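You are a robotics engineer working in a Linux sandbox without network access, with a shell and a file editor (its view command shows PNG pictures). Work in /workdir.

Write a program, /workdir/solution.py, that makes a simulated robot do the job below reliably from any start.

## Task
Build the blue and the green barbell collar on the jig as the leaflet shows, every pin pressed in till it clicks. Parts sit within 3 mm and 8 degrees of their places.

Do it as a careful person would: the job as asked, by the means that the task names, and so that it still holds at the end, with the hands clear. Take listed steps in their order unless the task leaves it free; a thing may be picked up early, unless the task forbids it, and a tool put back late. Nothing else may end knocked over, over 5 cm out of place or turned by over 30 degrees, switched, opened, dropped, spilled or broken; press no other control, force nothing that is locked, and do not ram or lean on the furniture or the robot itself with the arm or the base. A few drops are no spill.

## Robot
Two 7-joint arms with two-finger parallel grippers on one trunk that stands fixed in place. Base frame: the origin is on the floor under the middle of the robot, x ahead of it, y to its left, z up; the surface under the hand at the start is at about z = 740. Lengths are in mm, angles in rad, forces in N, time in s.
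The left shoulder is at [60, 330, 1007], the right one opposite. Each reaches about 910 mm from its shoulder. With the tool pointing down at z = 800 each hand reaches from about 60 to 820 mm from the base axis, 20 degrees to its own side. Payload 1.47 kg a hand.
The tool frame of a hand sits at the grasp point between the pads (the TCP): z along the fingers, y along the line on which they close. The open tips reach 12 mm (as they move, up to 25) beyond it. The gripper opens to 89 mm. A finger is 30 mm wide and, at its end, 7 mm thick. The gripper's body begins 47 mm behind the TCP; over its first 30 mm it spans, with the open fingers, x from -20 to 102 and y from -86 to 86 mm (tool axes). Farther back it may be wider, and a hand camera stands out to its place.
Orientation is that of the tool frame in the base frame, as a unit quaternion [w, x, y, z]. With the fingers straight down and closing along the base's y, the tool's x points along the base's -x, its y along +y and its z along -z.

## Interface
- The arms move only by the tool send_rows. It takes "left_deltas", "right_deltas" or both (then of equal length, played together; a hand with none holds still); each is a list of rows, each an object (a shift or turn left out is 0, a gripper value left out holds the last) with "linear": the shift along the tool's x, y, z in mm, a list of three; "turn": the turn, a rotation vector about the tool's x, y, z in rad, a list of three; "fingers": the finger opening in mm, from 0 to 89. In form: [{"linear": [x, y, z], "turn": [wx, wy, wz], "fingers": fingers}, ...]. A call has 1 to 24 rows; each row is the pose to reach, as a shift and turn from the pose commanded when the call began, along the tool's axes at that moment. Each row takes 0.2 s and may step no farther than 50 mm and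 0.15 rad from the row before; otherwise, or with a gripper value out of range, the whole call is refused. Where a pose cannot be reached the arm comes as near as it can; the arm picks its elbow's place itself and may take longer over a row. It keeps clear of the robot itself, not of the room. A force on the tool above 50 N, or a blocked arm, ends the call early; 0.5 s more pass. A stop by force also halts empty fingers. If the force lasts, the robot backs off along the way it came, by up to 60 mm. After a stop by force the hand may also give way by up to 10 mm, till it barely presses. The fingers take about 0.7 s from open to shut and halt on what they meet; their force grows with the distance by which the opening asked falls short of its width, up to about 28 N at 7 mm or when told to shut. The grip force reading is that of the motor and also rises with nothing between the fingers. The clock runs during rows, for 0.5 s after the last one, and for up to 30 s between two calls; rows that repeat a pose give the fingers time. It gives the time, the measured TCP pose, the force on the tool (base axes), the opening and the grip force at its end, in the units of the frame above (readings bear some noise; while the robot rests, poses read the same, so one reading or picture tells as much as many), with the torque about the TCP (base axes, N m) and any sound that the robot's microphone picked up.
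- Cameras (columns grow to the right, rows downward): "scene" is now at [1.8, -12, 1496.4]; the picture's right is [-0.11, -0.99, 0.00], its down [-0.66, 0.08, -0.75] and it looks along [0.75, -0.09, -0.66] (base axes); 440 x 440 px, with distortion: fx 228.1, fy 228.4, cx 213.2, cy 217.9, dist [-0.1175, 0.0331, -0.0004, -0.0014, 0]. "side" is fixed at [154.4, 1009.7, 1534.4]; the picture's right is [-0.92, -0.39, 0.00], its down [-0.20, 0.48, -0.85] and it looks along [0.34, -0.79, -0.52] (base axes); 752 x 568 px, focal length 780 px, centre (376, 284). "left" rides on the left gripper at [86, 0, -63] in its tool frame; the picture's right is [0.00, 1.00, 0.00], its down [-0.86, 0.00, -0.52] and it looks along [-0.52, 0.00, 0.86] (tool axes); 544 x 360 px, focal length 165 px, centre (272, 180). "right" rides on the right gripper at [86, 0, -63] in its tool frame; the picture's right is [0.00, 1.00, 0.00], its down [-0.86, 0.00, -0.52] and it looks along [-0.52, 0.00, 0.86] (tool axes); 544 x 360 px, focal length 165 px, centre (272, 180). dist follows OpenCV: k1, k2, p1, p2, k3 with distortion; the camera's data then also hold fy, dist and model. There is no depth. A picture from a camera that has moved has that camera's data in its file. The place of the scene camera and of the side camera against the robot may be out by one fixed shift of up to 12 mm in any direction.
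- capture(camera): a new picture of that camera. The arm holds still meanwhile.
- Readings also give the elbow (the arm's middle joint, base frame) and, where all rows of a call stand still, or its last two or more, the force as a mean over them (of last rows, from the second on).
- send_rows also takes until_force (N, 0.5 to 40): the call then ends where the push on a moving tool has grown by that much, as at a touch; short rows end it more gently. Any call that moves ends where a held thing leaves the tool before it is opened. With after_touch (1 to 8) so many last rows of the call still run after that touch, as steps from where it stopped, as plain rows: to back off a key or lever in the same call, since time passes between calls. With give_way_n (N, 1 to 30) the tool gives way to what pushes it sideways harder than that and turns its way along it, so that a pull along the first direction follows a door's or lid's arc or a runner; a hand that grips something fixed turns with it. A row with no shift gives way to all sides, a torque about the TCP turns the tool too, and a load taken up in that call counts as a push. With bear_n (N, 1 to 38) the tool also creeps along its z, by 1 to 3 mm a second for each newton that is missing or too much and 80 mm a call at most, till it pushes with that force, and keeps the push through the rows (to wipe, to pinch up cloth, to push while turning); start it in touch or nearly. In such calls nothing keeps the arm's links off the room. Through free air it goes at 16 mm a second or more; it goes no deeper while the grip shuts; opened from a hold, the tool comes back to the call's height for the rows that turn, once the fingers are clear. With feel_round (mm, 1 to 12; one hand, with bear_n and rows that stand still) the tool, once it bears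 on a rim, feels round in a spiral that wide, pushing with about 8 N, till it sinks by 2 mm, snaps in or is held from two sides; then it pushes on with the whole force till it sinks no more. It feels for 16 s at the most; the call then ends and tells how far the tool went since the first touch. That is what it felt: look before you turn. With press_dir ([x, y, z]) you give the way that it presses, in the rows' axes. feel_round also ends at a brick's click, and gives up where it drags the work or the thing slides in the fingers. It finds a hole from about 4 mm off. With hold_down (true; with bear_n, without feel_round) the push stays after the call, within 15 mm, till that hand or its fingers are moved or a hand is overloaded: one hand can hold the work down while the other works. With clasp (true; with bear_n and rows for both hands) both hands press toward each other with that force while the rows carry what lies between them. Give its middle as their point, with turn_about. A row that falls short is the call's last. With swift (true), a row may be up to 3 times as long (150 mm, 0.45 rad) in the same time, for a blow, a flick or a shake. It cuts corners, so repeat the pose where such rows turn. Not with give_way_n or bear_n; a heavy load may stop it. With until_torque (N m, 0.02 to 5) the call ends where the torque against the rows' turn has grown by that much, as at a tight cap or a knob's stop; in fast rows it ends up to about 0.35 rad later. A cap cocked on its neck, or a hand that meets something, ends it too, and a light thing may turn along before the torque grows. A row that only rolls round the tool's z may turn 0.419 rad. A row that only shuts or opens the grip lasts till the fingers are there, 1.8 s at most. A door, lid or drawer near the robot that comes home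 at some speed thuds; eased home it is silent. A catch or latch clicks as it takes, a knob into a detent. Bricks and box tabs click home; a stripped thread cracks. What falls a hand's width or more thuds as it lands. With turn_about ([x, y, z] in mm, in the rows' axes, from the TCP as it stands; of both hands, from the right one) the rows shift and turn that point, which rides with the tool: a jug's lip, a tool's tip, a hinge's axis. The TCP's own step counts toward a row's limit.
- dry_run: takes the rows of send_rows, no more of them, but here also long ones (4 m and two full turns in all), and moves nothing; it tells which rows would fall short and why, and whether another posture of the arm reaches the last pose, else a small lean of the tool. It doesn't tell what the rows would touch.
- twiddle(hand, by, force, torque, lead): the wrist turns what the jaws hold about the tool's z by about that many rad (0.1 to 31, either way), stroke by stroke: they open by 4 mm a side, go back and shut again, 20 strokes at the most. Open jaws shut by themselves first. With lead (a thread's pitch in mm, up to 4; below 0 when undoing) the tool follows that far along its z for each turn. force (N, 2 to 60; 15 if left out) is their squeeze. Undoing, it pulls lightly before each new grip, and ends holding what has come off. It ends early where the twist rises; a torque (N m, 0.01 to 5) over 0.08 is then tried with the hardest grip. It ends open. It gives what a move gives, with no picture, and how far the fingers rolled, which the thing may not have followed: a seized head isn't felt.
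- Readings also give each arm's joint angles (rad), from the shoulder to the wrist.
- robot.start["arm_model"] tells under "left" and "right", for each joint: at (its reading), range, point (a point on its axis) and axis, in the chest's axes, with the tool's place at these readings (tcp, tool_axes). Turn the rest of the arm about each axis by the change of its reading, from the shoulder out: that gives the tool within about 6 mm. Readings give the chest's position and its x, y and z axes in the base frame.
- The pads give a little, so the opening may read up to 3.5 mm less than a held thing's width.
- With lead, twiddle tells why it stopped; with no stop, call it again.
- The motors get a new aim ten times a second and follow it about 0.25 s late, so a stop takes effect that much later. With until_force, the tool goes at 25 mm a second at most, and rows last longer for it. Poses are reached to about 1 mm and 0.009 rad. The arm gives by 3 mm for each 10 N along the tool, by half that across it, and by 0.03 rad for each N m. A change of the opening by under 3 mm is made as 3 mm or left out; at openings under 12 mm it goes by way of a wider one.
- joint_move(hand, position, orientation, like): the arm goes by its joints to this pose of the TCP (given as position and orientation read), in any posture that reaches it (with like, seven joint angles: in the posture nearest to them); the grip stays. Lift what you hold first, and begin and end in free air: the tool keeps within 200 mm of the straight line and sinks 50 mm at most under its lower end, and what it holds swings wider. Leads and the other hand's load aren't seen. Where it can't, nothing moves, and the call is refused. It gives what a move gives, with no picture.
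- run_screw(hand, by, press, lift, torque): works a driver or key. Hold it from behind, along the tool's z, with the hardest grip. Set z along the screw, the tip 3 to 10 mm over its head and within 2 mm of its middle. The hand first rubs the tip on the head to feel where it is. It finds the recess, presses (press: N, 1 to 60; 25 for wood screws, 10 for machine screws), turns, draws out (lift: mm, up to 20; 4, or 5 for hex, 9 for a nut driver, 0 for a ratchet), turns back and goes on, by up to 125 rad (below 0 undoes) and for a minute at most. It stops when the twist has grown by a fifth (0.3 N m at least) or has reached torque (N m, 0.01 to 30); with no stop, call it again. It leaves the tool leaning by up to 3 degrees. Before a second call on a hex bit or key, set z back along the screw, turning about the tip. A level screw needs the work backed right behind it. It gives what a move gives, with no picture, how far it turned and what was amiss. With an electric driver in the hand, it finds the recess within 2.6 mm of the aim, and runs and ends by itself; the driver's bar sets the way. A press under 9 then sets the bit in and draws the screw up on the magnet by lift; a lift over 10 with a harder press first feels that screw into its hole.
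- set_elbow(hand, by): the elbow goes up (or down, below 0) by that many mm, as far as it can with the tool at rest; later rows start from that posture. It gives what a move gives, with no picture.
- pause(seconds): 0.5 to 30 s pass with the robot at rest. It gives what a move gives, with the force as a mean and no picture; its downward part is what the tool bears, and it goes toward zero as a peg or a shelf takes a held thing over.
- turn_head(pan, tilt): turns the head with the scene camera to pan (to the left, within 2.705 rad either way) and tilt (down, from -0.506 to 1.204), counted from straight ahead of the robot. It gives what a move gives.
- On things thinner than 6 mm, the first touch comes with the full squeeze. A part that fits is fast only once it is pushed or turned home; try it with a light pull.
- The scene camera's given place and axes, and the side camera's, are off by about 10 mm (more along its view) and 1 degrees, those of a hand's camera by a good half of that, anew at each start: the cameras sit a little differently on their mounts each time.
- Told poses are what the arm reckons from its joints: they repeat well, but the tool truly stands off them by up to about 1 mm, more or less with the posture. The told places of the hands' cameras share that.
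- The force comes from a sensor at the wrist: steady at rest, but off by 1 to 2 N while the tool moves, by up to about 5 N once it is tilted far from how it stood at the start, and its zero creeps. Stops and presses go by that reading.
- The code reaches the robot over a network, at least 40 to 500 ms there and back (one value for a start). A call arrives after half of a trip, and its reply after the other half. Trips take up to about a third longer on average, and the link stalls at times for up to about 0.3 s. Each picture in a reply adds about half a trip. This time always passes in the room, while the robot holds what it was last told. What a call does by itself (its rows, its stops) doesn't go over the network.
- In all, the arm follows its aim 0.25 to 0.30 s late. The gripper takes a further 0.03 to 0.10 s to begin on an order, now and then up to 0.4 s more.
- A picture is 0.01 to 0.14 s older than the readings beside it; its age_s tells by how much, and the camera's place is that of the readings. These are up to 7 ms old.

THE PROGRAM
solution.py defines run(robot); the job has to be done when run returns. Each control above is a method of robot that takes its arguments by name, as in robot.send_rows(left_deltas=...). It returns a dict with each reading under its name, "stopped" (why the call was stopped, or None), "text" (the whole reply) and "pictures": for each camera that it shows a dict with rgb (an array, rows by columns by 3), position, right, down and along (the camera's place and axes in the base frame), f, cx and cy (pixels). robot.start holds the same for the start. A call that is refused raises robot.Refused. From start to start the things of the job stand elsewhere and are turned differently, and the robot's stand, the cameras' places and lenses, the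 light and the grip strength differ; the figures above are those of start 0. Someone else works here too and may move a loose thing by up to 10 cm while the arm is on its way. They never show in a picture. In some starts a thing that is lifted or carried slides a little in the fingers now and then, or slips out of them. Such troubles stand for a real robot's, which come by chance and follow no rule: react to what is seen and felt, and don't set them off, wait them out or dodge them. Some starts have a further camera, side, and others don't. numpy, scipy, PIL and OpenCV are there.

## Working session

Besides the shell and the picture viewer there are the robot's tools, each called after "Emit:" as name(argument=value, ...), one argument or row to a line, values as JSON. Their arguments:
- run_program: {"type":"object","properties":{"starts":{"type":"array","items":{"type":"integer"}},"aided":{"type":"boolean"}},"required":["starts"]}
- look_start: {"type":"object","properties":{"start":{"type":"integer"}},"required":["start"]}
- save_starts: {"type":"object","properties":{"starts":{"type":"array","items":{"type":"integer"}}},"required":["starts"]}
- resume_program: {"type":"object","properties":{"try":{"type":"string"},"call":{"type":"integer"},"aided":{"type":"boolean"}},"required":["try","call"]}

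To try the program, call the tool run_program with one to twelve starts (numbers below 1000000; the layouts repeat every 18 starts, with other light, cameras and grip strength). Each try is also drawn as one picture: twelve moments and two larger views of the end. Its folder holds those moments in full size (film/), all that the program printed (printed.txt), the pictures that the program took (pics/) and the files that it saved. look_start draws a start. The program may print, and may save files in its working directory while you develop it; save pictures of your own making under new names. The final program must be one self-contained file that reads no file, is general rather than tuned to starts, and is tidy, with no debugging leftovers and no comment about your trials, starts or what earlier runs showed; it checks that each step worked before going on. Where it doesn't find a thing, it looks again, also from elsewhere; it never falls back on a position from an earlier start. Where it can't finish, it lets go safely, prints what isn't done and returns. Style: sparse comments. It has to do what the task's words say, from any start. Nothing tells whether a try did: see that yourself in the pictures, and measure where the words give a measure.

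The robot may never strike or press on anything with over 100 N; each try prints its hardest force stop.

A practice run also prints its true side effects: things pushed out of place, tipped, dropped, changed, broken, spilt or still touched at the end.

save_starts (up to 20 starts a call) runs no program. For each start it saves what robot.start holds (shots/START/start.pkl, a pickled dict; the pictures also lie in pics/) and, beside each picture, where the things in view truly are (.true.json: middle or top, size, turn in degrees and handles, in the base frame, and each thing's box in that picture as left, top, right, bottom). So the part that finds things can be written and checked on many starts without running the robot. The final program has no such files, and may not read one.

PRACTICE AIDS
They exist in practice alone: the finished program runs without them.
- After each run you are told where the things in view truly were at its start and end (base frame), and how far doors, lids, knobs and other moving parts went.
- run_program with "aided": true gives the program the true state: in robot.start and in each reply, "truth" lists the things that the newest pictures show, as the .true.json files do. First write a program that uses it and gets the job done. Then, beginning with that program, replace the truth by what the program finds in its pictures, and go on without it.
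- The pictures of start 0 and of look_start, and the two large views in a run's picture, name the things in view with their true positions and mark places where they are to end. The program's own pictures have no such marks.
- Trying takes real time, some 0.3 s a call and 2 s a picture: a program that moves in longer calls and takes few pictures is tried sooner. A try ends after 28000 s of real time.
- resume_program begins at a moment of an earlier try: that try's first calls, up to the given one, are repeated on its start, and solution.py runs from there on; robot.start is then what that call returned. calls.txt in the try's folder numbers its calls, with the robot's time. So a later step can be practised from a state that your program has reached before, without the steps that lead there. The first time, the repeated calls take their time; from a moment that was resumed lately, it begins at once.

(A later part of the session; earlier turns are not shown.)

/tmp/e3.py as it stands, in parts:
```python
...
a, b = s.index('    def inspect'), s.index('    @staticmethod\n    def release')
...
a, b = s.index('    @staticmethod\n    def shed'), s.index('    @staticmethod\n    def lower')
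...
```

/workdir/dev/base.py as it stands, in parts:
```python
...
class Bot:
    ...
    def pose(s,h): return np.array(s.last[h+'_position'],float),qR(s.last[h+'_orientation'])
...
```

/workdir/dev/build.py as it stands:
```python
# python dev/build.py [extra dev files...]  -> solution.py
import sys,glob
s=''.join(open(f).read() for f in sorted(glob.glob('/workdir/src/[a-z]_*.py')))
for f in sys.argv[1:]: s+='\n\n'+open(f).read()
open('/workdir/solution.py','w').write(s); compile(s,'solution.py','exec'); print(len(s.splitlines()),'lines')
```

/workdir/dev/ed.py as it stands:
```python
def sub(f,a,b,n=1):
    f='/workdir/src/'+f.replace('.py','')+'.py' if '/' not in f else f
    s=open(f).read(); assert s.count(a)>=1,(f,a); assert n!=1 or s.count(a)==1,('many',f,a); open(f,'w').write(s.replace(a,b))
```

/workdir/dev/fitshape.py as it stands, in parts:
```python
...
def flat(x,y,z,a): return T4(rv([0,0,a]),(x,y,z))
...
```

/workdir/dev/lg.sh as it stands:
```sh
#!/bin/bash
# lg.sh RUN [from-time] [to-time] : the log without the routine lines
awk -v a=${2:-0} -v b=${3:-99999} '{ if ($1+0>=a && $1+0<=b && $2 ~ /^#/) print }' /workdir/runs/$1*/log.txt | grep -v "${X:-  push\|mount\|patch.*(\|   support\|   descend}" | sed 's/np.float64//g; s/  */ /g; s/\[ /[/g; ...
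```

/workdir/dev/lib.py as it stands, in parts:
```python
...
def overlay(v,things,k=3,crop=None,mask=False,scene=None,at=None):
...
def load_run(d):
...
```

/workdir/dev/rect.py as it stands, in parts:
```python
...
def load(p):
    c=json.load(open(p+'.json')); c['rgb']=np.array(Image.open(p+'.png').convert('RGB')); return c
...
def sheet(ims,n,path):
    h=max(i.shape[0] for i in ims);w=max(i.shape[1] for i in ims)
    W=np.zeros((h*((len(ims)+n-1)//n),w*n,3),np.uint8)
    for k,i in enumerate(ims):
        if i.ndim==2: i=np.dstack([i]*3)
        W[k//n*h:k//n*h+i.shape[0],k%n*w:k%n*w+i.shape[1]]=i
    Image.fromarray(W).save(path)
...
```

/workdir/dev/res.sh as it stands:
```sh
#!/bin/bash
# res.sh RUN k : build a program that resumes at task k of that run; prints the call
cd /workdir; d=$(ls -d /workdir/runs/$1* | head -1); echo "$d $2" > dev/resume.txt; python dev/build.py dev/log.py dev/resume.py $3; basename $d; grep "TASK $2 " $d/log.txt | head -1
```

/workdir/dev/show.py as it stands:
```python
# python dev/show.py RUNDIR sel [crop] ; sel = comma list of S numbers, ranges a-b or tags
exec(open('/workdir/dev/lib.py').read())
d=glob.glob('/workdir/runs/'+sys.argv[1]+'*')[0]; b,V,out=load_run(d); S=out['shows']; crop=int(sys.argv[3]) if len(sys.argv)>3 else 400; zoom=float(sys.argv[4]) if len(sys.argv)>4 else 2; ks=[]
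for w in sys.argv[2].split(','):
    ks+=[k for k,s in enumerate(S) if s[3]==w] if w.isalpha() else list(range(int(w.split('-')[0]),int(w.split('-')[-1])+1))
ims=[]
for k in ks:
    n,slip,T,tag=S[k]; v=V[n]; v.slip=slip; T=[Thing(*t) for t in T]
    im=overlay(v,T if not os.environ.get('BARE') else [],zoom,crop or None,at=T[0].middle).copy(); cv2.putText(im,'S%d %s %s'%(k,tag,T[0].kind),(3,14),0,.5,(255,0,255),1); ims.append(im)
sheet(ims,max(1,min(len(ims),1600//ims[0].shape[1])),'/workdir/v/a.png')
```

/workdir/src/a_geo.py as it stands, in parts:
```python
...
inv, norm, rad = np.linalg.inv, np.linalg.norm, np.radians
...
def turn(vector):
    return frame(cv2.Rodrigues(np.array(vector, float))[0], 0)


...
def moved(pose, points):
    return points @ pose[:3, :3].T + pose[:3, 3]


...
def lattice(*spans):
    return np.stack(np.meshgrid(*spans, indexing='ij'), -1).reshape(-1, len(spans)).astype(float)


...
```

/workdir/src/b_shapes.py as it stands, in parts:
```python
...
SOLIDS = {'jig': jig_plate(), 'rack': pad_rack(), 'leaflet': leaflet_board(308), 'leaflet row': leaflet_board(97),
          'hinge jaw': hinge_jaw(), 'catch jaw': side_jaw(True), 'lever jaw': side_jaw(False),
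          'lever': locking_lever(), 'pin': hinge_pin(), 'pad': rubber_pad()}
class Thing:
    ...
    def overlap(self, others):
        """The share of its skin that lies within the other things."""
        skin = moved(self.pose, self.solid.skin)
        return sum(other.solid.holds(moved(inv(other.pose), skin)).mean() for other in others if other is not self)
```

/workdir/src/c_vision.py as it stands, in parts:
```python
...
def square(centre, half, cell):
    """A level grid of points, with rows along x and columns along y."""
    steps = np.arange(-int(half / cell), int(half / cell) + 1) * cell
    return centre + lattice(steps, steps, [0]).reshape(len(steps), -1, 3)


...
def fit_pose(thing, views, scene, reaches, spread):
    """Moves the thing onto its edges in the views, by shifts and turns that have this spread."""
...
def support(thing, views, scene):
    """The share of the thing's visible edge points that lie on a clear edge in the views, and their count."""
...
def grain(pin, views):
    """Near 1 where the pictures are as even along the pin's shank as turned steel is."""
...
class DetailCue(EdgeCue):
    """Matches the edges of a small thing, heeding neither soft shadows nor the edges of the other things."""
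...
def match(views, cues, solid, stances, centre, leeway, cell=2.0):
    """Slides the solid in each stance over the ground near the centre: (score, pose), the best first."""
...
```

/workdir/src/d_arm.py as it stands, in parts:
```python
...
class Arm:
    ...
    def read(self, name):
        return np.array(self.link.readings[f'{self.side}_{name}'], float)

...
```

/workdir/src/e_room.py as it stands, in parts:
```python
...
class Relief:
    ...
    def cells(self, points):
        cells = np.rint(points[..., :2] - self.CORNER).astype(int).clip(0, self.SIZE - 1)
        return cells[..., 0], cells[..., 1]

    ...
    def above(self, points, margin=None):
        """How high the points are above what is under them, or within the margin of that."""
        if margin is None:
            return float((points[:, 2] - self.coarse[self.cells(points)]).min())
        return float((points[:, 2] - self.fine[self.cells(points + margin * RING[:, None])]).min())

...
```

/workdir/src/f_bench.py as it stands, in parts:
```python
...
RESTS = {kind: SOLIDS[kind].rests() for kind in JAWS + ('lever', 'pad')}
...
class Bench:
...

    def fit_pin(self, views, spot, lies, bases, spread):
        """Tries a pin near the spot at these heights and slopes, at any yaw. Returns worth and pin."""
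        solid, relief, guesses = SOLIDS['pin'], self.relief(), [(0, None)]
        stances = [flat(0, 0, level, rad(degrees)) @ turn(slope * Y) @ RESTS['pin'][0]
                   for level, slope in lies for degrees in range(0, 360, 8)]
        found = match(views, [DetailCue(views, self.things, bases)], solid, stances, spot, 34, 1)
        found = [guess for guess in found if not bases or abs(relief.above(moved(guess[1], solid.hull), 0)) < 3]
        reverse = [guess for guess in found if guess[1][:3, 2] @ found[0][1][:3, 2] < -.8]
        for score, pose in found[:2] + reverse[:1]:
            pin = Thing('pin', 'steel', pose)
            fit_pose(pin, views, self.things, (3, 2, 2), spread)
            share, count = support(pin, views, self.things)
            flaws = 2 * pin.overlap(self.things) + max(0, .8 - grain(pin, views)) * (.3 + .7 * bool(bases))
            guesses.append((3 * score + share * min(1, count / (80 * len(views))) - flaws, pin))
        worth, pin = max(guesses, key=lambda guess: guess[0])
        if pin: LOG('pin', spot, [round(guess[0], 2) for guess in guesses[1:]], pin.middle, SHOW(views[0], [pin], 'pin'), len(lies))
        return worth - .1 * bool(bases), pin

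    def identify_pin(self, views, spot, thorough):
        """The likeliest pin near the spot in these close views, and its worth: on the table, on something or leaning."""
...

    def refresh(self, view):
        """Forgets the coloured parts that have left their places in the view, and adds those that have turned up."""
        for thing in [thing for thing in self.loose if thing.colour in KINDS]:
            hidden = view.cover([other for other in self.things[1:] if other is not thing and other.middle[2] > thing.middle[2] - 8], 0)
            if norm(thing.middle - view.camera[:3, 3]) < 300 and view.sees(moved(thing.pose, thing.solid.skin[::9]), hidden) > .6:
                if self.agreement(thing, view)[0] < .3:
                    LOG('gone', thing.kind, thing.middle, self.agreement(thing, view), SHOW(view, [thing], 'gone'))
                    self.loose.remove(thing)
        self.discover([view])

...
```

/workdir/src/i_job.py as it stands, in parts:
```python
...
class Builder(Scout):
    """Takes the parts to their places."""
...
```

Emit:
resume_program(
  try="026_start26",
  call=1415,
  aided=true,
)

```text
start 26: the program ran to its end; ended at 2580 s after 83 calls; force stops 0; side effects: none; picture: runs/027_start26/film.png
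truly, at the start (base frame, mm): hinge jaw middle [673.0, 180.0, 760.0], turned -46.0 degrees; catch jaw middle [580.0, 103.0, 760.0], turned 27.0 degrees; lever jaw middle [554.0, 219.0, 760.0], turned -69.0 degrees; locking lever middle [448.0, 133.0, 750.0], turned 132.0 degrees; rubber pad middle [387.0, 12.0, 760.0], turned 0.0 degrees; rubber pad middle [387.0, -34.0, 760.0], turned 0.0 degrees; rubber pad middle [387.0, -80.0, 760.0], turned 0.0 degrees; hinge jaw middle [505.0, -299.0, 760.0], turned 52.0 degrees; catch jaw middle [355.0, -435.0, 760.0], turned -7.0 degrees; lever jaw middle [433.0, -421.0, 760.0], turned 164.0 degrees; locking lever middle [370.0, -299.0, 750.0], turned -33.0 degrees; rubber pad middle [387.0, -126.0, 760.0], turned 0.0 degrees; rubber pad middle [387.0, -172.0, 760.0], turned 0.0 degrees; rubber pad middle [387.0, -218.0, 760.0], turned 0.0 degrees; hinge pin middle [493.0, 38.0, 745.0], turned -101.0 degrees; hinge pin middle [665.0, -172.0, 745.0], turned 57.0 degrees
truly, at the end (base frame, mm): hinge jaw middle [601.0, -33.0, 770.0], turned -90.0 degrees; catch jaw middle [562.0, -9.0, 770.0], turned -90.0 degrees; lever jaw middle [563.0, -56.0, 770.0], turned -90.0 degrees; locking lever middle [533.0, -14.0, 780.0], turned -78.0 degrees; rubber pad middle [386.0, 12.0, 760.0], turned 0.0 degrees; rubber pad middle [387.0, -34.0, 760.0], turned 0.0 degrees; rubber pad middle [387.0, -80.0, 760.0], turned 0.0 degrees; hinge jaw middle [601.0, -172.0, 770.0], turned -90.0 degrees; catch jaw middle [563.0, -149.0, 770.0], turned -90.0 degrees; lever jaw middle [563.0, -196.0, 770.0], turned -89.0 degrees; locking lever middle [539.0, -154.0, 780.0], turned -88.0 degrees; rubber pad middle [387.0, -126.0, 760.0],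 turned 0.0 degrees; rubber pad middle [387.0, -172.0, 760.0], turned 0.0 degrees; rubber pad middle [387.0, -218.0, 760.0], turned 0.0 degrees; hinge pin middle [530.0, -189.0, 779.0], turned 25.0 degrees; hinge pin middle [611.0, -318.0, 761.0], turned -69.0 degrees
Stopped: peeked. Not done: pin of the green catch jaw, pin of the green lever jaw, pad of
```

```bash
cd /workdir; grep PEEK runs/027_start26/log.txt | cut -c1-80; BARE=1 python dev/show.py 027 peek 330 3
```

```text
2431 #1420 PEEK [ 612. -321.  744.] 60 0 2 S0
2439 #1425 PEEK [ 612. -321.  744.] 170 0 3 S1
2446 #1430 PEEK [ 612. -321.  744.] 290 0 4 S2
2458 #1436 PEEK [ 612. -321.  744.] 60 -25 5 S3
2466 #1440 PEEK [ 612. -321.  744.] 170 -25 6 S4
2474 #1444 PEEK [ 612. -321.  744.] 290 -25 7 S5
2486 #1450 PEEK [ 612. -321.  744.] 60 20 8 S6
2494 #1455 PEEK [ 612. -321.  744.] 170 20 9 S7
2505 #1461 PEEK [360.   7. 744.] 60 0 10 S8
2512 #1465 PEEK [360.   7. 744.] 170 0 11 S9
2519 #1470 PEEK [360.   7. 744.] 290 0 12 S10
2532 #1476 PEEK [360.   7. 744.] 60 -25 13 S11
2539 #1480 PEEK [360.   7. 744.] 170 -25 14 S12
2547 #1484 PEEK [360.   7. 744.] 290 -25 15 S13
2560 #1490 PEEK [360.   7. 744.] 60 20 16 S14
2568 #1494 PEEK [360.   7. 744.] 170 20 17 S15
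```

View /workdir/v/a.png

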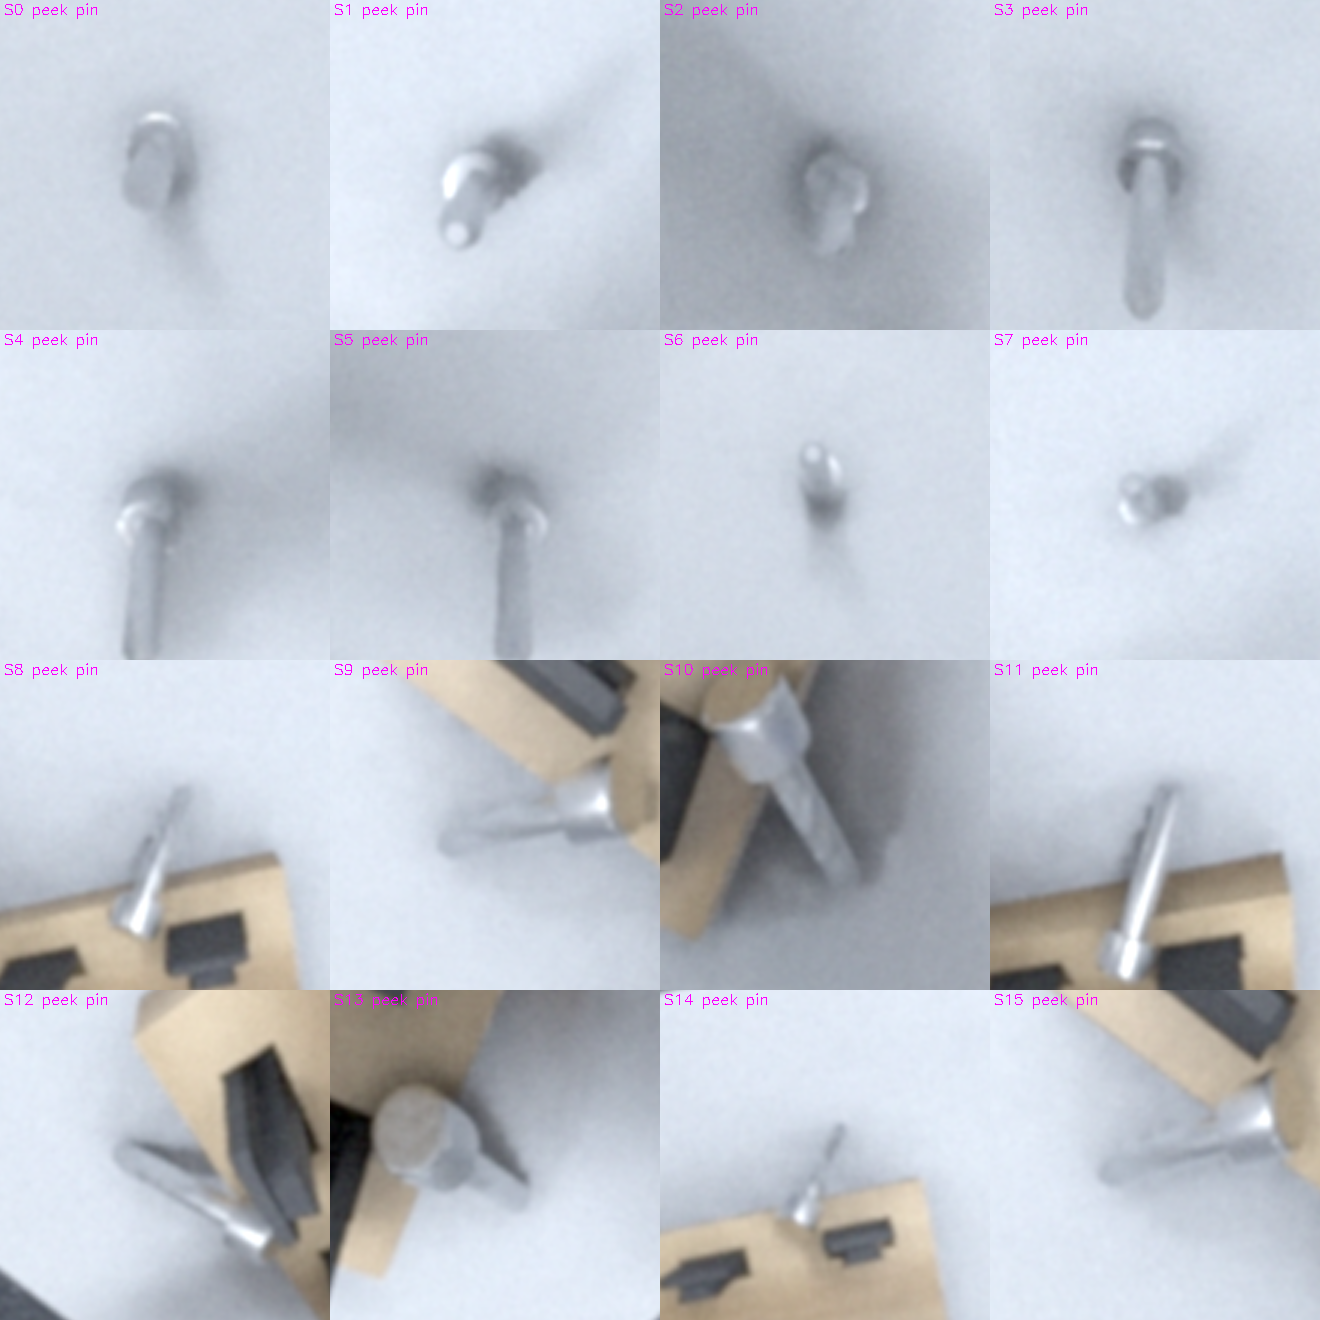

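```bash
cd /workdir; cat > /tmp/t1.py <<'EOF'
exec(open('/workdir/dev/lib.py').read())
def SHOW(*a): return ''
b,V,out=load_run(glob.glob('/workdir/runs/027*')[0])
b.loose=[t for t in b.loose]
for spot,sets in (((612,-321,744),[(2,3),(3,4),(5,6),(6,7),(2,6),(8,9)]),((360,7,744),[(10,11),(11,12),(13,14),(14,15),(10,14),(16,17)])):
  for s in sets:
    t=time.time(); w,p=b.identify_pin([V[k] for k in s],np.array(spot,float),True); print('==',s,round(w,2),p.middle,p.pose[:3,2],round(time.time()-t,1))
EOF
python /tmp/t1.py | sed 's/np.float64//g' | cut -c1-120
```

```text
pin [ 612. -321.  744.] [(0.2), (0.27), (0.17)] [ 619.05 -313.88  745.19]  1
pin [ 612. -321.  744.] [(1.48), (1.49)] [ 609.59 -317.97  752.97]  1
== (2, 3) 1.39 [ 609.59 -317.97  752.97] [-0. -0. -1.] 0.6
pin [ 612. -321.  744.] [(0.2), (0.19), (0.3)] [ 615.29 -312.7   745.19]  1
pin [ 612. -321.  744.] [(1.35), (1.33)] [ 609.66 -318.06  752.97]  1
== (3, 4) 1.25 [ 609.66 -318.06  752.97] [ 0. -0. -1.] 0.5
pin [ 612. -321.  744.] [(0.67), (0.53), (0.03)] [ 598.08 -318.06  745.19]  1
pin [ 612. -321.  744.] [(1.38), (1.4)] [ 609.39 -318.18  752.97]  1
== (5, 6) 1.3 [ 609.39 -318.18  752.97] [ 0.  0. -1.] 0.5
pin [ 612. -321.  744.] [(0.66), (0.51), (0.31)] [ 597.67 -318.2   745.19]  1
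pin [ 612. -321.  744.] [(1.21), (1.22)] [ 609.33 -318.17  752.97]  1
== (6, 7) 1.12 [ 609.33 -318.17  752.97] [ 0. -0. -1.] 0.6
pin [ 612. -321.  744.] [(0.66), (0.54), (-0.0)] [ 599.38 -318.05  745.19]  1
pin [ 612. -321.  744.] [(1.34), (1.35)] [ 609.69 -318.12  752.97]  1
== (2, 6) 1.25 [ 609.69 -318.12  752.97] [ 0.  0. -1.] 0.5
pin [ 612. -321.  744.] [(0.41), (0.33), (0.3)] [ 617.87 -316.79  745.19]  1
pin [ 612. -321.  744.] [(1.59), (1.57)] [ 609.12 -318.47  752.97]  1
== (8, 9) 1.49 [ 609.12 -318.47  752.97] [-0. -0. -1.] 0.5
pin [360.   7. 744.] [(0.01), (-0.18), (0.19)] [362.41   5.31 745.19]  1
pin [360.   7. 744.] [(0.54), (0.5), (0.55)] [359.63  10.45 760.62]  1
pin [360.   7. 744.] [(0.72), (0.75), (0.61)] [364.42  -1.28 761.9 ]  28
== (10, 11) 0.65 [364.42  -1.28 761.9 ] [ 0.44 -0.56  0.7 ] 4.7
pin [360.   7. 744.] [(-0.05), (0.42), (0.42)] [353.22  12.86 745.19]  1
pin [360.   7. 744.] [(0.38), (0.69), (0.57)] [371.07  -1.27 760.49]  1
pin [360.   7. 744.] [(0.94), (1.0), (0.65)] [370.64   0.13 758.94]  28
== (11, 12) 0.9 [370.64   0.13 758.94] [ 0.61 -0.45  0.65] 4.7
pin [360.   7. 744.] [(0.27), (0.11), (0.51)] [360.01   7.95 745.19]  1
pin [360.   7. 744.] [(0.3), (0.53), (0.41)] [364.64   5.83 760.32]  1
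pin [360.   7. 744.] [(0.35), (0.22), (0.28)] [380.21   6.98 780.12]  28
== (13, 14) 0.51 [360.01   7.95 745.19] [-0.3   0.95  0.1 ] 4.9
pin [360.   7. 744.] [(0.29), (-0.63), (0.54)] [360.63   3.76 745.19]  1
pin [360.   7. 744.] [(0.47), (0.55), (-0.06)] [371.42   1.99 760.92]  1
pin [360.   7. 744.] [(0.85), (0.94), (0.55)] [370.12  -2.17 760.62]  28
== (14, 15) 0.84 [370.12  -2.17 760.62] [ 0.54 -0.5   0.68] 4.9
pin [360.   7. 744.] [(0.33), (0.19), (0.46)] [352.68  12.97 745.19]  1
pin [360.   7. 744.] [(0.41), (0.44), (0.25)] [364.33   0.04 760.  ]  1
pin [360.   7. 744.] [(0.81), (0.73), (0.62)] [371.09   1.43 758.37]  28
== (10, 14) 0.71 [371.09   1.43 758.37] [ 0.64 -0.64  0.41] 5.0
pin [360.   7. 744.] [(-0.39), (0.04), (0.37)] [354.62  12.39 745.19]  1
pin [360.   7. 744.] [(0.58), (0.08), (-0.65)] [369.07  -2.11 760.55]  1
pin [360.   7. 744.] [(0.88), (0.84), (0.38)] [369.58   0.99 755.94]  28
== (16, 17) 0.78 [369.58   0.99 755.94] [ 0.68 -0.53  0.51] 4.9
```

```bash
cd /workdir; cat > /tmp/t1.py <<'EOF'
exec(open('/workdir/dev/lib.py').read())
def SHOW(*a): return ''
def LOG(*a): pass
b,V,out=load_run(glob.glob('/workdir/runs/027*')[0]); ims=[]
spot=np.array((360,7,744.))
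for slopes in ((-.6,-.3,.3,.6),(-.85,-.55,-.25,.25,.55,.85)):
  for s in [(10,11),(11,12),(13,14),(14,15),(10,14),(16,17),(10,11,12)]:
    W=[V[k] for k in s]; t=time.time(); w,p=b.fit_pin(W,spot,lattice(np.arange(742,780,6),slopes),[b.jig,b.rack],(2,2,2,.1,.1,.1))
    print(s,round(w,2),p.middle,p.pose[:3,2],np.round(support(p,W,b.things),2),round(grain(p,W),2),round(p.overlap(b.things),2),round(time.time()-t,1))
    if len(slopes)>4 and s in((10,11),(11,12),(14,15)): ims+=[overlay(v,[p],3,330,scene=b.things) for v in W]
sheet(ims,3,'/workdir/v/a.png')
EOF
python /tmp/t1.py | sed 's/np.float64//g' | cut -c1-120
```

```text
(10, 11) 0.65 [364.42  -1.28 761.9 ] [ 0.44 -0.56  0.7 ] [  0.36 287.  ] 0.85 0.0 4.0
(11, 12) 0.9 [370.64   0.13 758.94] [ 0.61 -0.45  0.65] [  0.39 284.  ] 0.89 0.0 3.9
(13, 14) 0.25 [380.21   6.98 780.12] [0.48 0.6  0.64] [  0.27 224.  ] 0.38 0.01 4.1
(14, 15) 0.84 [370.12  -2.17 760.62] [ 0.54 -0.5   0.68] [  0.44 246.  ] 0.91 0.0 4.3
(10, 14) 0.71 [371.09   1.43 758.37] [ 0.64 -0.64  0.41] [  0.41 249.  ] 0.82 0.0 4.2
(16, 17) 0.78 [369.58   0.99 755.94] [ 0.68 -0.53  0.51] [  0.49 293.  ] 0.77 0.04 4.2
(10, 11, 12) 0.71 [371.16  -0.88 756.07] [ 0.71 -0.54  0.46] [  0.39 443.  ] 0.86 0.07 6.2
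(10, 11) 0.74 [361.69   1.84 764.67] [ 0.35 -0.44  0.83] [  0.42 276.  ] 0.87 0.0 5.9
(11, 12) 0.91 [363.35   2.9  765.22] [ 0.41 -0.39  0.83] [  0.42 259.  ] 0.97 0.0 6.0
(13, 14) 0.88 [369.64  -0.9  755.48] [ 0.58 -0.51  0.63] [  0.49 266.  ] 0.95 0.03 6.1
(14, 15) 1.18 [369.37   0.14 756.6 ] [ 0.65 -0.48  0.59] [  0.75 255.  ] 0.93 0.01 6.2
(10, 14) 0.87 [369.41  -0.79 755.  ] [ 0.59 -0.51  0.62] [  0.61 268.  ] 0.9 0.04 6.1
(16, 17) 0.8 [367.73   2.35 753.94] [ 0.61 -0.43  0.66] [  0.46 284.  ] 0.83 0.04 6.0
(10, 11, 12) 0.87 [369.5    0.55 755.81] [ 0.65 -0.48  0.58] [  0.52 437.  ] 0.89 0.03 9.5
```

View /workdir/v/a.png

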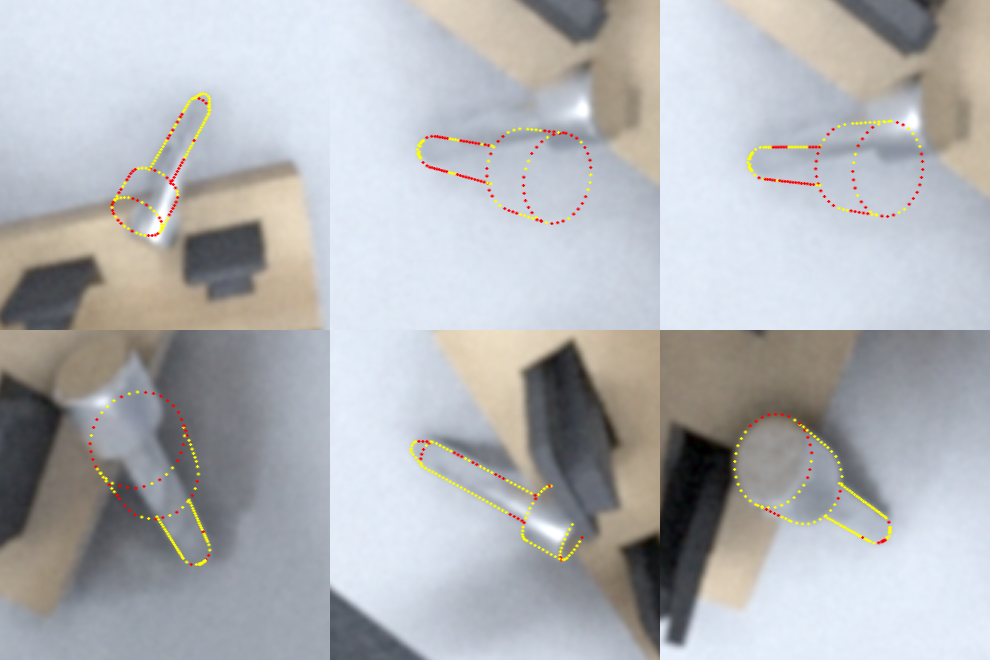

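```bash
cd /workdir; cat > /tmp/e2.py <<'EOF'
exec(open('/workdir/dev/ed.py').read())
s=open('/workdir/src/f_bench.py').read()
a=s.index("    def fit_pin("); b=s.index("    def refresh(")
s=s[:a]+'''    def fit_pin(self, views, spot, levels, slopes, bases, spread):
        """Tries a pin near the spot with its low end on these levels, at these slopes and any yaw. Returns worth and pin."""
        solid, relief, guesses = SOLIDS['pin'], self.relief(), [(0, None)]
        lies = [turn(rad(slope) * Y) @ RESTS['pin'][0] for slope in slopes]
        stances = [flat(0, 0, level - moved(lie, solid.hull)[:, 2].min(), rad(degrees)) @ lie
                   for level, lie, degrees in itertools.product(levels, lies, range(0, 360, 8))]
        found = match(views, [DetailCue(views, self.things, bases)], solid, stances, spot, 34, 1)
        found = [guess for guess in found if not bases or abs(relief.above(moved(guess[1], solid.points), 0)) < 3]
        reverse = [guess for guess in found if guess[1][:3, 2] @ found[0][1][:3, 2] < -.8]
        for score, pose in found[:2 + len(lies) // 3] + reverse[:1]:
            pin = Thing('pin', 'steel', pose)
            fit_pose(pin, views, self.things, (3, 2, 2) if len(lies) < 3 else (5, 4, 3, 2, 2), spread)
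            share, count = support(pin, views, self.things)
            flaws = 2 * pin.overlap(self.things) + max(0, .8 - grain(pin, views)) * (.3 + .7 * bool(bases))
            guesses.append((3 * score + share * min(1, count / (80 * len(views))) - flaws, pin))
        worth, pin = max(guesses, key=lambda guess: guess[0])
        if pin: LOG('pin', spot, [round(guess[0], 2) for guess in guesses[1:]], pin.middle, SHOW(views[0], [pin], 'pin'), len(stances) // 45)
        return worth - .1 * bool(bases), pin

    def identify_pin(self, views, spot, thorough):
        """The likeliest pin near the spot in these close views, and its worth: lying, standing on its head or leaning."""
        relief, bases, lying = self.relief(), [self.jig, self.rack], (2, 2, .5, .01, .01, .1)
        heights = relief.fine[relief.cells(square(spot, 24, 3))].clip(max=self.table + 45)
        levels, areas = np.unique(heights.round(), return_counts=True)
        best = self.fit_pin(views, spot, [self.table], [0], [], (2, 2, 1e-3, 1e-5, 1e-5, .1))
        flats, slopes = levels[areas > 30], np.r_[-54:-8:9, 9:55:9] if np.ptp(levels) > 5 else []
        for grounds, slopes, spread in ((flats[flats > self.table + 5], [0], lying), (flats[:1], [-96], lying),
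                                        (flats[:2], slopes, (2, 2, 1, .1, .1, .1))):
            if thorough and best[0] < 1 and len(grounds) * len(slopes):
                best = max(best, self.fit_pin(views, spot, grounds, slopes, bases, spread), key=lambda fit: fit[0])
        return best

'''+s[b:]
open('/workdir/src/f_bench.py','w').write(s)
EOF
python /tmp/e2.py; cat > /tmp/t1.py <<'EOF'
exec(open('/workdir/dev/lib.py').read())
def SHOW(*a): return ''
def LOG(*a): pass
b,V,out=load_run(glob.glob('/workdir/runs/027*')[0])
for spot,sets in (((612,-321,744),[(2,3),(5,6)]),((360,7,744),[(10,11),(11,12),(10,12),(13,14),(14,15),(10,14),(16,17)]),((380,-50,744),[(10,11),(11,12),(13,14),(14,15)]),((400,60,744),[(10,11),(11,12),(13,14),(14,15)]),((580,-240,744),[(2,3),(3,4),(5,6),(6,7)])):
  for s in sets:
    t=time.time(); w,p=b.identify_pin([V[k] for k in s],np.array(spot,float),True); print('==',s,round(w,2),p and p.middle,p and p.pose[:3,2],round(time.time()-t,1))
EOF
python /tmp/t1.py | sed 's/np.float64//g' | cut -c1-120
```

```text
== (2, 3) 1.39 [ 609.59 -317.96  753.3 ] [ 0. -0. -1.] 0.6
== (5, 6) 1.31 [ 609.4  -318.21  752.78] [ 0. -0. -1.] 0.6
== (10, 11) 0.85 [369.41   0.56 755.62] [ 0.65 -0.49  0.58] 5.0
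== (11, 12) 1.11 [369.48   0.74 756.6 ] [ 0.67 -0.5   0.55] 4.9
== (10, 12) 1.02 [365.12   2.   763.32] [ 0.49 -0.43  0.75] 4.9
== (13, 14) 0.84 [368.34  -4.93 769.41] [ 0.66 -0.24 -0.72] 5.1
== (14, 15) 1.2 [369.42   0.17 756.55] [ 0.65 -0.48  0.59] 5.1
== (10, 14) 0.97 [369.06  -0.27 756.02] [ 0.63 -0.51  0.58] 4.9
== (16, 17) 0.89 [369.69   0.86 756.16] [ 0.65 -0.48  0.59] 4.8
== (10, 11) 0.55 [404.7  -83.29 780.25] [-0.41 -0.35  0.84] 4.9
== (11, 12) 0.36 [410.73 -18.35 778.19] [0.   0.67 0.74] 4.7
== (13, 14) 0.46 [361.34 -30.83 745.09] [-0.13 -0.99  0.1 ] 5.3
== (14, 15) 0.48 [370.32 -17.1  765.62] [ 0.42 -0.2   0.89] 5.1
== (10, 11) 0.28 [377.23  64.87 745.09] [ 0.6  -0.79  0.1 ] 0.5
== (11, 12) 0.33 [366.28  30.42 745.09] [-0.31 -0.95  0.1 ] 0.5
== (13, 14) 0.08 [398.04  56.89 745.09] [-0.56 -0.82  0.1 ] 0.5
== (14, 15) 0.39 [382.86  54.2  745.09] [-0.84  0.53  0.1 ] 0.5
== (2, 3) 0.49 [ 585.71 -232.21  760.96] [-0.4   0.63 -0.67] 5.0
== (3, 4) 0.64 [ 609.6  -245.28  768.18] [ 0.35 -0.66  0.66] 5.1
== (5, 6) 0.51 [ 612.53 -265.55  757.1 ] [-0.72 -0.44  0.54] 4.9
== (6, 7) 0.7 [ 598.35 -237.33  764.04] [ 0.61 -0.6   0.51] 5.5
```

```bash
cd /workdir; cat > dev/peek.py <<'EOF'
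_pk = Builder.step; _done = []
def _peek(self, task, clearing=False):
    if not _done and not clearing:
        _done.append(1); self.drops += [np.array((590, -334, 800.)), np.array((389, 4, 800.))]
        self.bench.hints['steel'] = [np.array((613, -322, 744.)), np.array((359, 8, 744.))]
        for t in self.tasks[14:]: t.done = True
    return _pk(self, task, clearing)
Builder.step = _peek
_cl = Builder.close_lever
def _lever(tag, link, side):
    r = link.robot.capture(camera=side); link.count += 1
    LOG('TRUTH', tag, [(t['centre'], t.get('turn_deg', t.get('turn'))) for t in r.get('truth', []) if 'locking' in t['name']], link.readings[side + '_position'], link.readings[side + '_force'])
def _close(self, task):
    feel, move = Arm.feel, Arm.move
    def f(arm, *a, **k): r = feel(arm, *a, **k); _lever('feel %s' % np.round(a[0], 1), arm.link, arm.side); return r
    def m(arm, *a, **k): r = move(arm, *a, **k); _lever('move', arm.link, arm.side); return r
    Arm.feel, Arm.move = f, m
    try: _cl(self, task)
    finally: Arm.feel, Arm.move = feel, move
Builder.close_lever = _close
EOF
python - <<'EOF'
import json,glob
print(json.load(open(glob.glob('/workdir/shots/*/pics/*left.true.json')[0]))['things'][0])
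EOF
dev/res.sh 026_start26 12 dev/peek.py
```

```text
{'name': 'hinge jaw', 'centre': [653.0, 56.0, 760.0], 'size': [89.0, 26.0, 40.0], 'yaw': 76.0, 'tilt': 0, 'foot_top_z': [740.0, 780.0], 'box': [199, 214, 231, 231]}
2483 lines
026_start26
2421 #1415 TASK 12 pin of the green catch jaw real 2396 rss 353
```

Emit:
resume_program(
  try="026_start26",
  call=1415,
  aided=true,
)

```text
start 26: the program ran to its end; ended at 3747 s after 764 calls; force stops 0; side effects: none; picture: runs/028_start26/film.png
truly, at the start (base frame, mm): hinge jaw middle [673.0, 180.0, 760.0], turned -46.0 degrees; catch jaw middle [580.0, 103.0, 760.0], turned 27.0 degrees; lever jaw middle [554.0, 219.0, 760.0], turned -69.0 degrees; locking lever middle [448.0, 133.0, 750.0], turned 132.0 degrees; rubber pad middle [387.0, 12.0, 760.0], turned 0.0 degrees; rubber pad middle [387.0, -34.0, 760.0], turned 0.0 degrees; rubber pad middle [387.0, -80.0, 760.0], turned 0.0 degrees; hinge jaw middle [505.0, -299.0, 760.0], turned 52.0 degrees; catch jaw middle [355.0, -435.0, 760.0], turned -7.0 degrees; lever jaw middle [433.0, -421.0, 760.0], turned 164.0 degrees; locking lever middle [370.0, -299.0, 750.0], turned -33.0 degrees; rubber pad middle [387.0, -126.0, 760.0], turned 0.0 degrees; rubber pad middle [387.0, -172.0, 760.0], turned 0.0 degrees; rubber pad middle [387.0, -218.0, 760.0], turned 0.0 degrees; hinge pin middle [493.0, 38.0, 745.0], turned -101.0 degrees; hinge pin middle [665.0, -172.0, 745.0], turned 57.0 degrees
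truly, at the end (base frame, mm): hinge jaw middle [601.0, -33.0, 770.0], turned -90.0 degrees; catch jaw middle [562.0, -9.0, 770.0], turned -90.0 degrees; lever jaw middle [563.0, -56.0, 770.0], turned -90.0 degrees; locking lever middle [533.0, -14.0, 780.0], turned -78.0 degrees; rubber pad middle [386.0, 12.0, 760.0], turned 0.0 degrees; rubber pad middle [387.0, -34.0, 760.0], turned 0.0 degrees; rubber pad middle [387.0, -80.0, 760.0], turned 0.0 degrees; hinge jaw middle [601.0, -172.0, 770.0], turned -90.0 degrees; catch jaw middle [563.0, -149.0, 770.0], turned -90.0 degrees; lever jaw middle [563.0, -196.0, 770.0], turned -89.0 degrees; locking lever middle [539.0, -154.0, 780.0], turned -88.0 degrees; rubber pad middle [387.0, -126.0, 760.0], turned 0.0 degrees; rubber pad middle [387.0, -172.0, 760.0], turned 0.0 degrees; rubber pad middle [387.0, -218.0, 760.0], turned 0.0 degrees; hinge pin middle [689.0, -385.0, 761.0], turned -34.0 degrees; hinge pin middle [365.0, 5.0, 754.0], turned 118.0 degrees
Stopped: it went wrong too often. Not done: pin of the green catch jaw, pin of the green l
```

```bash
cd /workdir; X="  push\|mount\|   support\|worth\|inspect\|probe\|   >\|base\|touch\|placed\|patch\|collar" W=150 dev/lg.sh 028 0 3000 | head -50;  grep -c SETBACK runs/028*/log.txt; grep SETBACK runs/028*/log.txt | cut -d' ' -f3- | sort | uniq -c
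```

```text
2421 #1415 TASK 12 pin of the green catch jaw real 0 rss 101
2439 #1425 pin [613. -322. 744.] [(0.22), (0.18), (0.14)] [619.2 -315.6 745.1] S0 1
2439 #1425 pin [613. -322. 744.] [(1.48), (1.44)] [609.6 -318.1 753.4] S1 1
2439 #1427 SWEEP right 8.61 [36. -0.1 0.] lean 12.0
2458 #1436 descend [0.1 -0.4 -2.9]
2461 #1439 swept 36.0 0.3 S2
2476 #1450 pin [636.3 -318.2 753.4] [(0.16), (0.13), (0.14)] [643.8 -312.3 745.1] S3 1
2476 #1450 pin [636.3 -318.2 753.4] [(1.55), (1.52)] [635.1 -316.7 753.1] S4 1
2476 #1452 SWEEP right 8.68 [-25.4 25.5 0.] lean 12.0
2504 #1466 descend [-0.3 -0.5 -2.3]
2507 #1469 swept 36.0 -0.13 S5
2532 #1483 pin [616. -297.4 753.1] [(0.26), (0.23), (0.17)] [625.7 -294.8 745.1] S6 1
2532 #1483 pin [616. -297.4 753.1] [(1.56), (1.56)] [615.9 -298.2 753.2] S7 1
2532 #1483 pin [616. -297.4 753.1] [(0.21), (-0.04), (-0.38)] [626.6 -263.1 745.1] S8 1
2532 #1485 SWEEP right 8.66 [36. -0.1 0.] lean 12.0
2552 #1494 descend [0. 0.1 -2.3]
2556 #1497 swept 36.0 0.0 S9
2575 #1509 pin [642.9 -298.3 753.2] [(0.27), (0.3), (0.28)] [652.9 -296.4 745.1] S10 1
2575 #1509 pin [642.9 -298.3 753.2] [(1.47), (1.46)] [641.8 -299.1 753.1] S11 1
2575 #1511 SWEEP right 9.73 [-0.1 -36. 0.] lean 12.0
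2598 #1523 descend [-0.4 -0.1 -2.3]
2602 #1526 swept 36.0 0.5 S12
2620 #1537 pin [641.8 -325.6 753.1] [(0.21), (0.17), (0.17)] [652.3 -320.6 745.1] S13 1
2620 #1537 pin [641.8 -325.6 753.1] [(1.63), (1.62)] [643.3 -324.6 753.3] S14 1
2620 #1539 SWEEP right 9.23 [48. -48.2 0.] lean 12.0
2642 #1549 descend [0.1 -0.2 -2.4]
2647 #1552 swept 68.0 -0.24 S15
2673 #1565 pin [685.1 -366.6 753.3] [(0.23), (0.21), (0.21)] [692.1 -362.2 745.1] S16 1
2673 #1565 pin [685.1 -366.6 753.3] [(1.45), (1.44)] [683.2 -366.5 753.3] S17 1
2673 #1565 pin [685.1 -366.6 753.3] [(0.12), (0.1), (-0.35)] [703.9 -336.7 745.1] S18 1
2673 #1567 SWEEP right 9.12 [-39.5 39.7 0.] lean 12.0
2698 #1579 descend [0.1 0.7 -2.6]
2702 #1582 swept 56.0 -0.07 S19
2727 #1596 pin [650. -333.1 753.3] [(0.32), (0.21), (0.21)] [662.3 -330.1 745.1] S20 1
2727 #1596 pin [650. -333.1 753.3] [(1.58), (1.54)] [652.5 -333. 753.3] S21 1
2727 #1598 SWEEP right 9.94 [-9.4 -34.8 0.] lean 12.0
2750 #1608 descend [0.3 0.2 -2.6]
2754 #1611 swept 36.0 -0.48 S22
2769 #1622 pin [645.3 -359.5 753.3] [(0.16), (0.18), (0.18)] [640.2 -362.4 745.1] S23 1
2769 #1622 pin [645.3 -359.5 753.3] [(1.57), (1.55)] [645.6 -356.7 753.2] S24 1
2769 #1624 SWEEP right 8.89 [-25.4 25.5 0.] lean 12.0
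2797 #1638 descend [0.5 0.1 -2.5]
2801 #1641 swept 36.0 0.01 S25
2822 #1653 pin [626.5 -337.5 753.2] [(0.27), (0.26), (0.27)] [637.4 -336.4 745.1] S26 1
2822 #1653 pin [626.5 -337.5 753.2] [(1.55), (1.55)] [627.1 -339.4 753.3] S27 1
2822 #1655 SWEEP right 8.61 [0.1 36. 0.] lean 12.0
2838 #1663 descend [0.1 0.1 -2.9]
2842 #1666 swept 36.0 0.1 S28
2859 #1677 pin [627.2 -312.5 753.3] [(0.21), (0.12), (0.12)] [622. -317.6 745.1] S29 1
2859 #1677 pin [627.2 -312.5 753.3] [(1.44), (1.41)] [627. -311.2 753.1] S30 1
2
      2 SETBACK no grip reaches its part 
```

```bash
cd /workdir; X="  push\|mount\|   support\|worth\|inspect\|probe\|   >\|base\|touch\|placed\|patch\|collar\|descend\|swept" W=150 dev/lg.sh 028 2860 4000 | grep -v "pin \[[67]" | head -40
```

```text
2901 #1705 pin [599.5 -311.2 753.1] [(0.18), (0.24), (0.24)] [591. -316.9 745.1] S32 1
2901 #1705 pin [599.5 -311.2 753.1] [(1.58), (1.55)] [596.9 -310.8 753.2] S33 1
2901 #1705 pin [599.5 -311.2 753.1] [(0.05), (0.05), (-0.41)] [629.7 -305.8 745.1] S34 1
2901 #1707 SWEEP right 8.68 [-25.5 -25.4 0.] lean 12.0
2942 #1731 pin [577.9 -329.8 753.2] [(0.26), (0.29), (0.31)] [571.3 -337.4 745.1] S36 1
2942 #1731 pin [577.9 -329.8 753.2] [(1.68), (1.7)] [576.9 -331.5 753.3] S37 1
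2942 #1733 SWEEP right 8.59 [36. -0.1 0.] lean 12.0
2990 #1762 SWEEP right 8.61 [25.5 25.4 0.] lean 12.0
3036 #1791 SWEEP right 8.68 [25.4 -25.5 0.] lean 12.0
3079 #1820 SWEEP right 10.12 [9.2 -34.8 0.] lean 12.0
3119 #1845 SWEEP right 9.65 [31.1 -18.1 0.] lean 12.0
3167 #1872 SWEEP right 10.09 [-36. 0.1 0.] lean 12.0
3217 #1901 SWEEP right 8.64 [36. -0.1 0.] lean 12.0
3257 #1928 SWEEP right 11.2 [-9.4 -34.8 0.] lean 12.0
3302 #1956 SWEEP right 8.62 [0.1 36. 0.] lean 12.0
3347 #1981 pin [359. 8. 744.] [(0.08), (-0.18), (0.4)] [352.1 14. 745.1] S67 1
3347 #1981 pin [359. 8. 744.] [(0.67), (0.53), (0.39)] [364.1 -0.2 760.4] S68 1
3347 #1981 pin [359. 8. 744.] [(0.6), (0.94), (0.75), (0.79), (0.3), (0.6), (0.73)] [369.5 0.6 755.6] S69 24
3364 #1990 pin [369.5 0.6 755.6] [(-0.1), (0.59), (0.59)] [355.3 11.9 745.1] S70 1
3364 #1990 pin [369.5 0.6 755.6] [(0.81), (0.58), (0.58)] [371.2 -1.2 760.5] S71 1
3364 #1990 pin [369.5 0.6 755.6] [(1.41), (1.32), (1.08), (1.06), (1.05), (1.0), (0.68)] [369.6 0.9 756.5] S72 24
3364 #1990 pin [369.5 0.6 755.6] [(0.27), (0.23), (-1.23)] [355.3 22.2 745.1] S73 1
3364 #1990 SETBACK no grip reaches its part 
3397 #2004 glints [(0.35, ([459., -30., 744.])), (0.34, ([665., -124., 744.])), (0.33, ([461., -208., 744.])), (0.32, ([461., -170., 744.])), (0.32, (
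3397 #2004 SETBACK no grip reaches its part 
3415 #2013 pin [506.7 -33.7 752.] [(-0.6), (-0.15), (0.18)] [489.6 -30.8 745.1] S74 1
3415 #2013 pin [506.7 -33.7 752.] [(0.57), (0.34), (0.1)] [507.6 -20.5 753.5] S75 2
3415 #2013 pin [506.7 -33.7 752.] [(0.51), (0.46), (0.57), (0.22), (0.48), (0.32), (0.56)] [502.3 -37.3 773.1] S76 24
3434 #2022 pin [506.7 -181.7 752.] [(0.42), (0.45), (0.45)] [505.1 -186.2 753.7] S77 2
3434 #2022 pin [506.7 -181.7 752.] [(0.93), (0.91), (0.89), (0.81), (0.84), (0.78), (0.93)] [506.2 -183.8 761.2] S78 24
3450 #2030 pin [506.2 -183.8 761.2] [(0.6), (0.41), (0.36)] [507. -186.7 753.3] S79 2
3450 #2030 pin [506.2 -183.8 761.2] [(0.72), (0.92), (0.43), (0.73), (1.02), (0.79), (0.77)] [507.1 -179.2 770.9] S80 24
3480 #2043 glints [(0.35, ([461., -60., 744.])), (0.34, ([461., -214., 744.])), (0.34, ([459., -32., 744.])), (0.33, ([665., -120., 744.])), (0.31, ([
3499 #2052 pin [508.7 -33.7 752.] [(0.01), (-0.07), (-1.15)] [479.4 -65.1 745.1] S81 1
3499 #2052 pin [508.7 -33.7 752.] [(0.46), (0.33), (0.26)] [507.4 -20.4 753.5] S82 2
3499 #2052 pin [508.7 -33.7 752.] [(0.66), (0.39), (0.73), (0.52), (0.57), (0.5), (0.48)] [509.4 -37.6 773.2] S83 24
3517 #2061 pin [506.7 -181.7 752.] [(0.33), (0.42), (0.42)] [505.1 -186.2 753.7] S84 2
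3517 #2061 pin [506.7 -181.7 752.] [(1.0), (0.88), (0.81), (0.89), (0.91), (0.8), (0.89)] [509.1 -175.5 773.2] S85 24
3517 #2063 SWEEP right 17.15 [32.8 -123.7 0.] lean 24.0
3561 #2087 pin [514.8 -196.7 773.2] [(0.37), (0.39), (0.39)] [505.4 -186.6 753.6] S87 2
```

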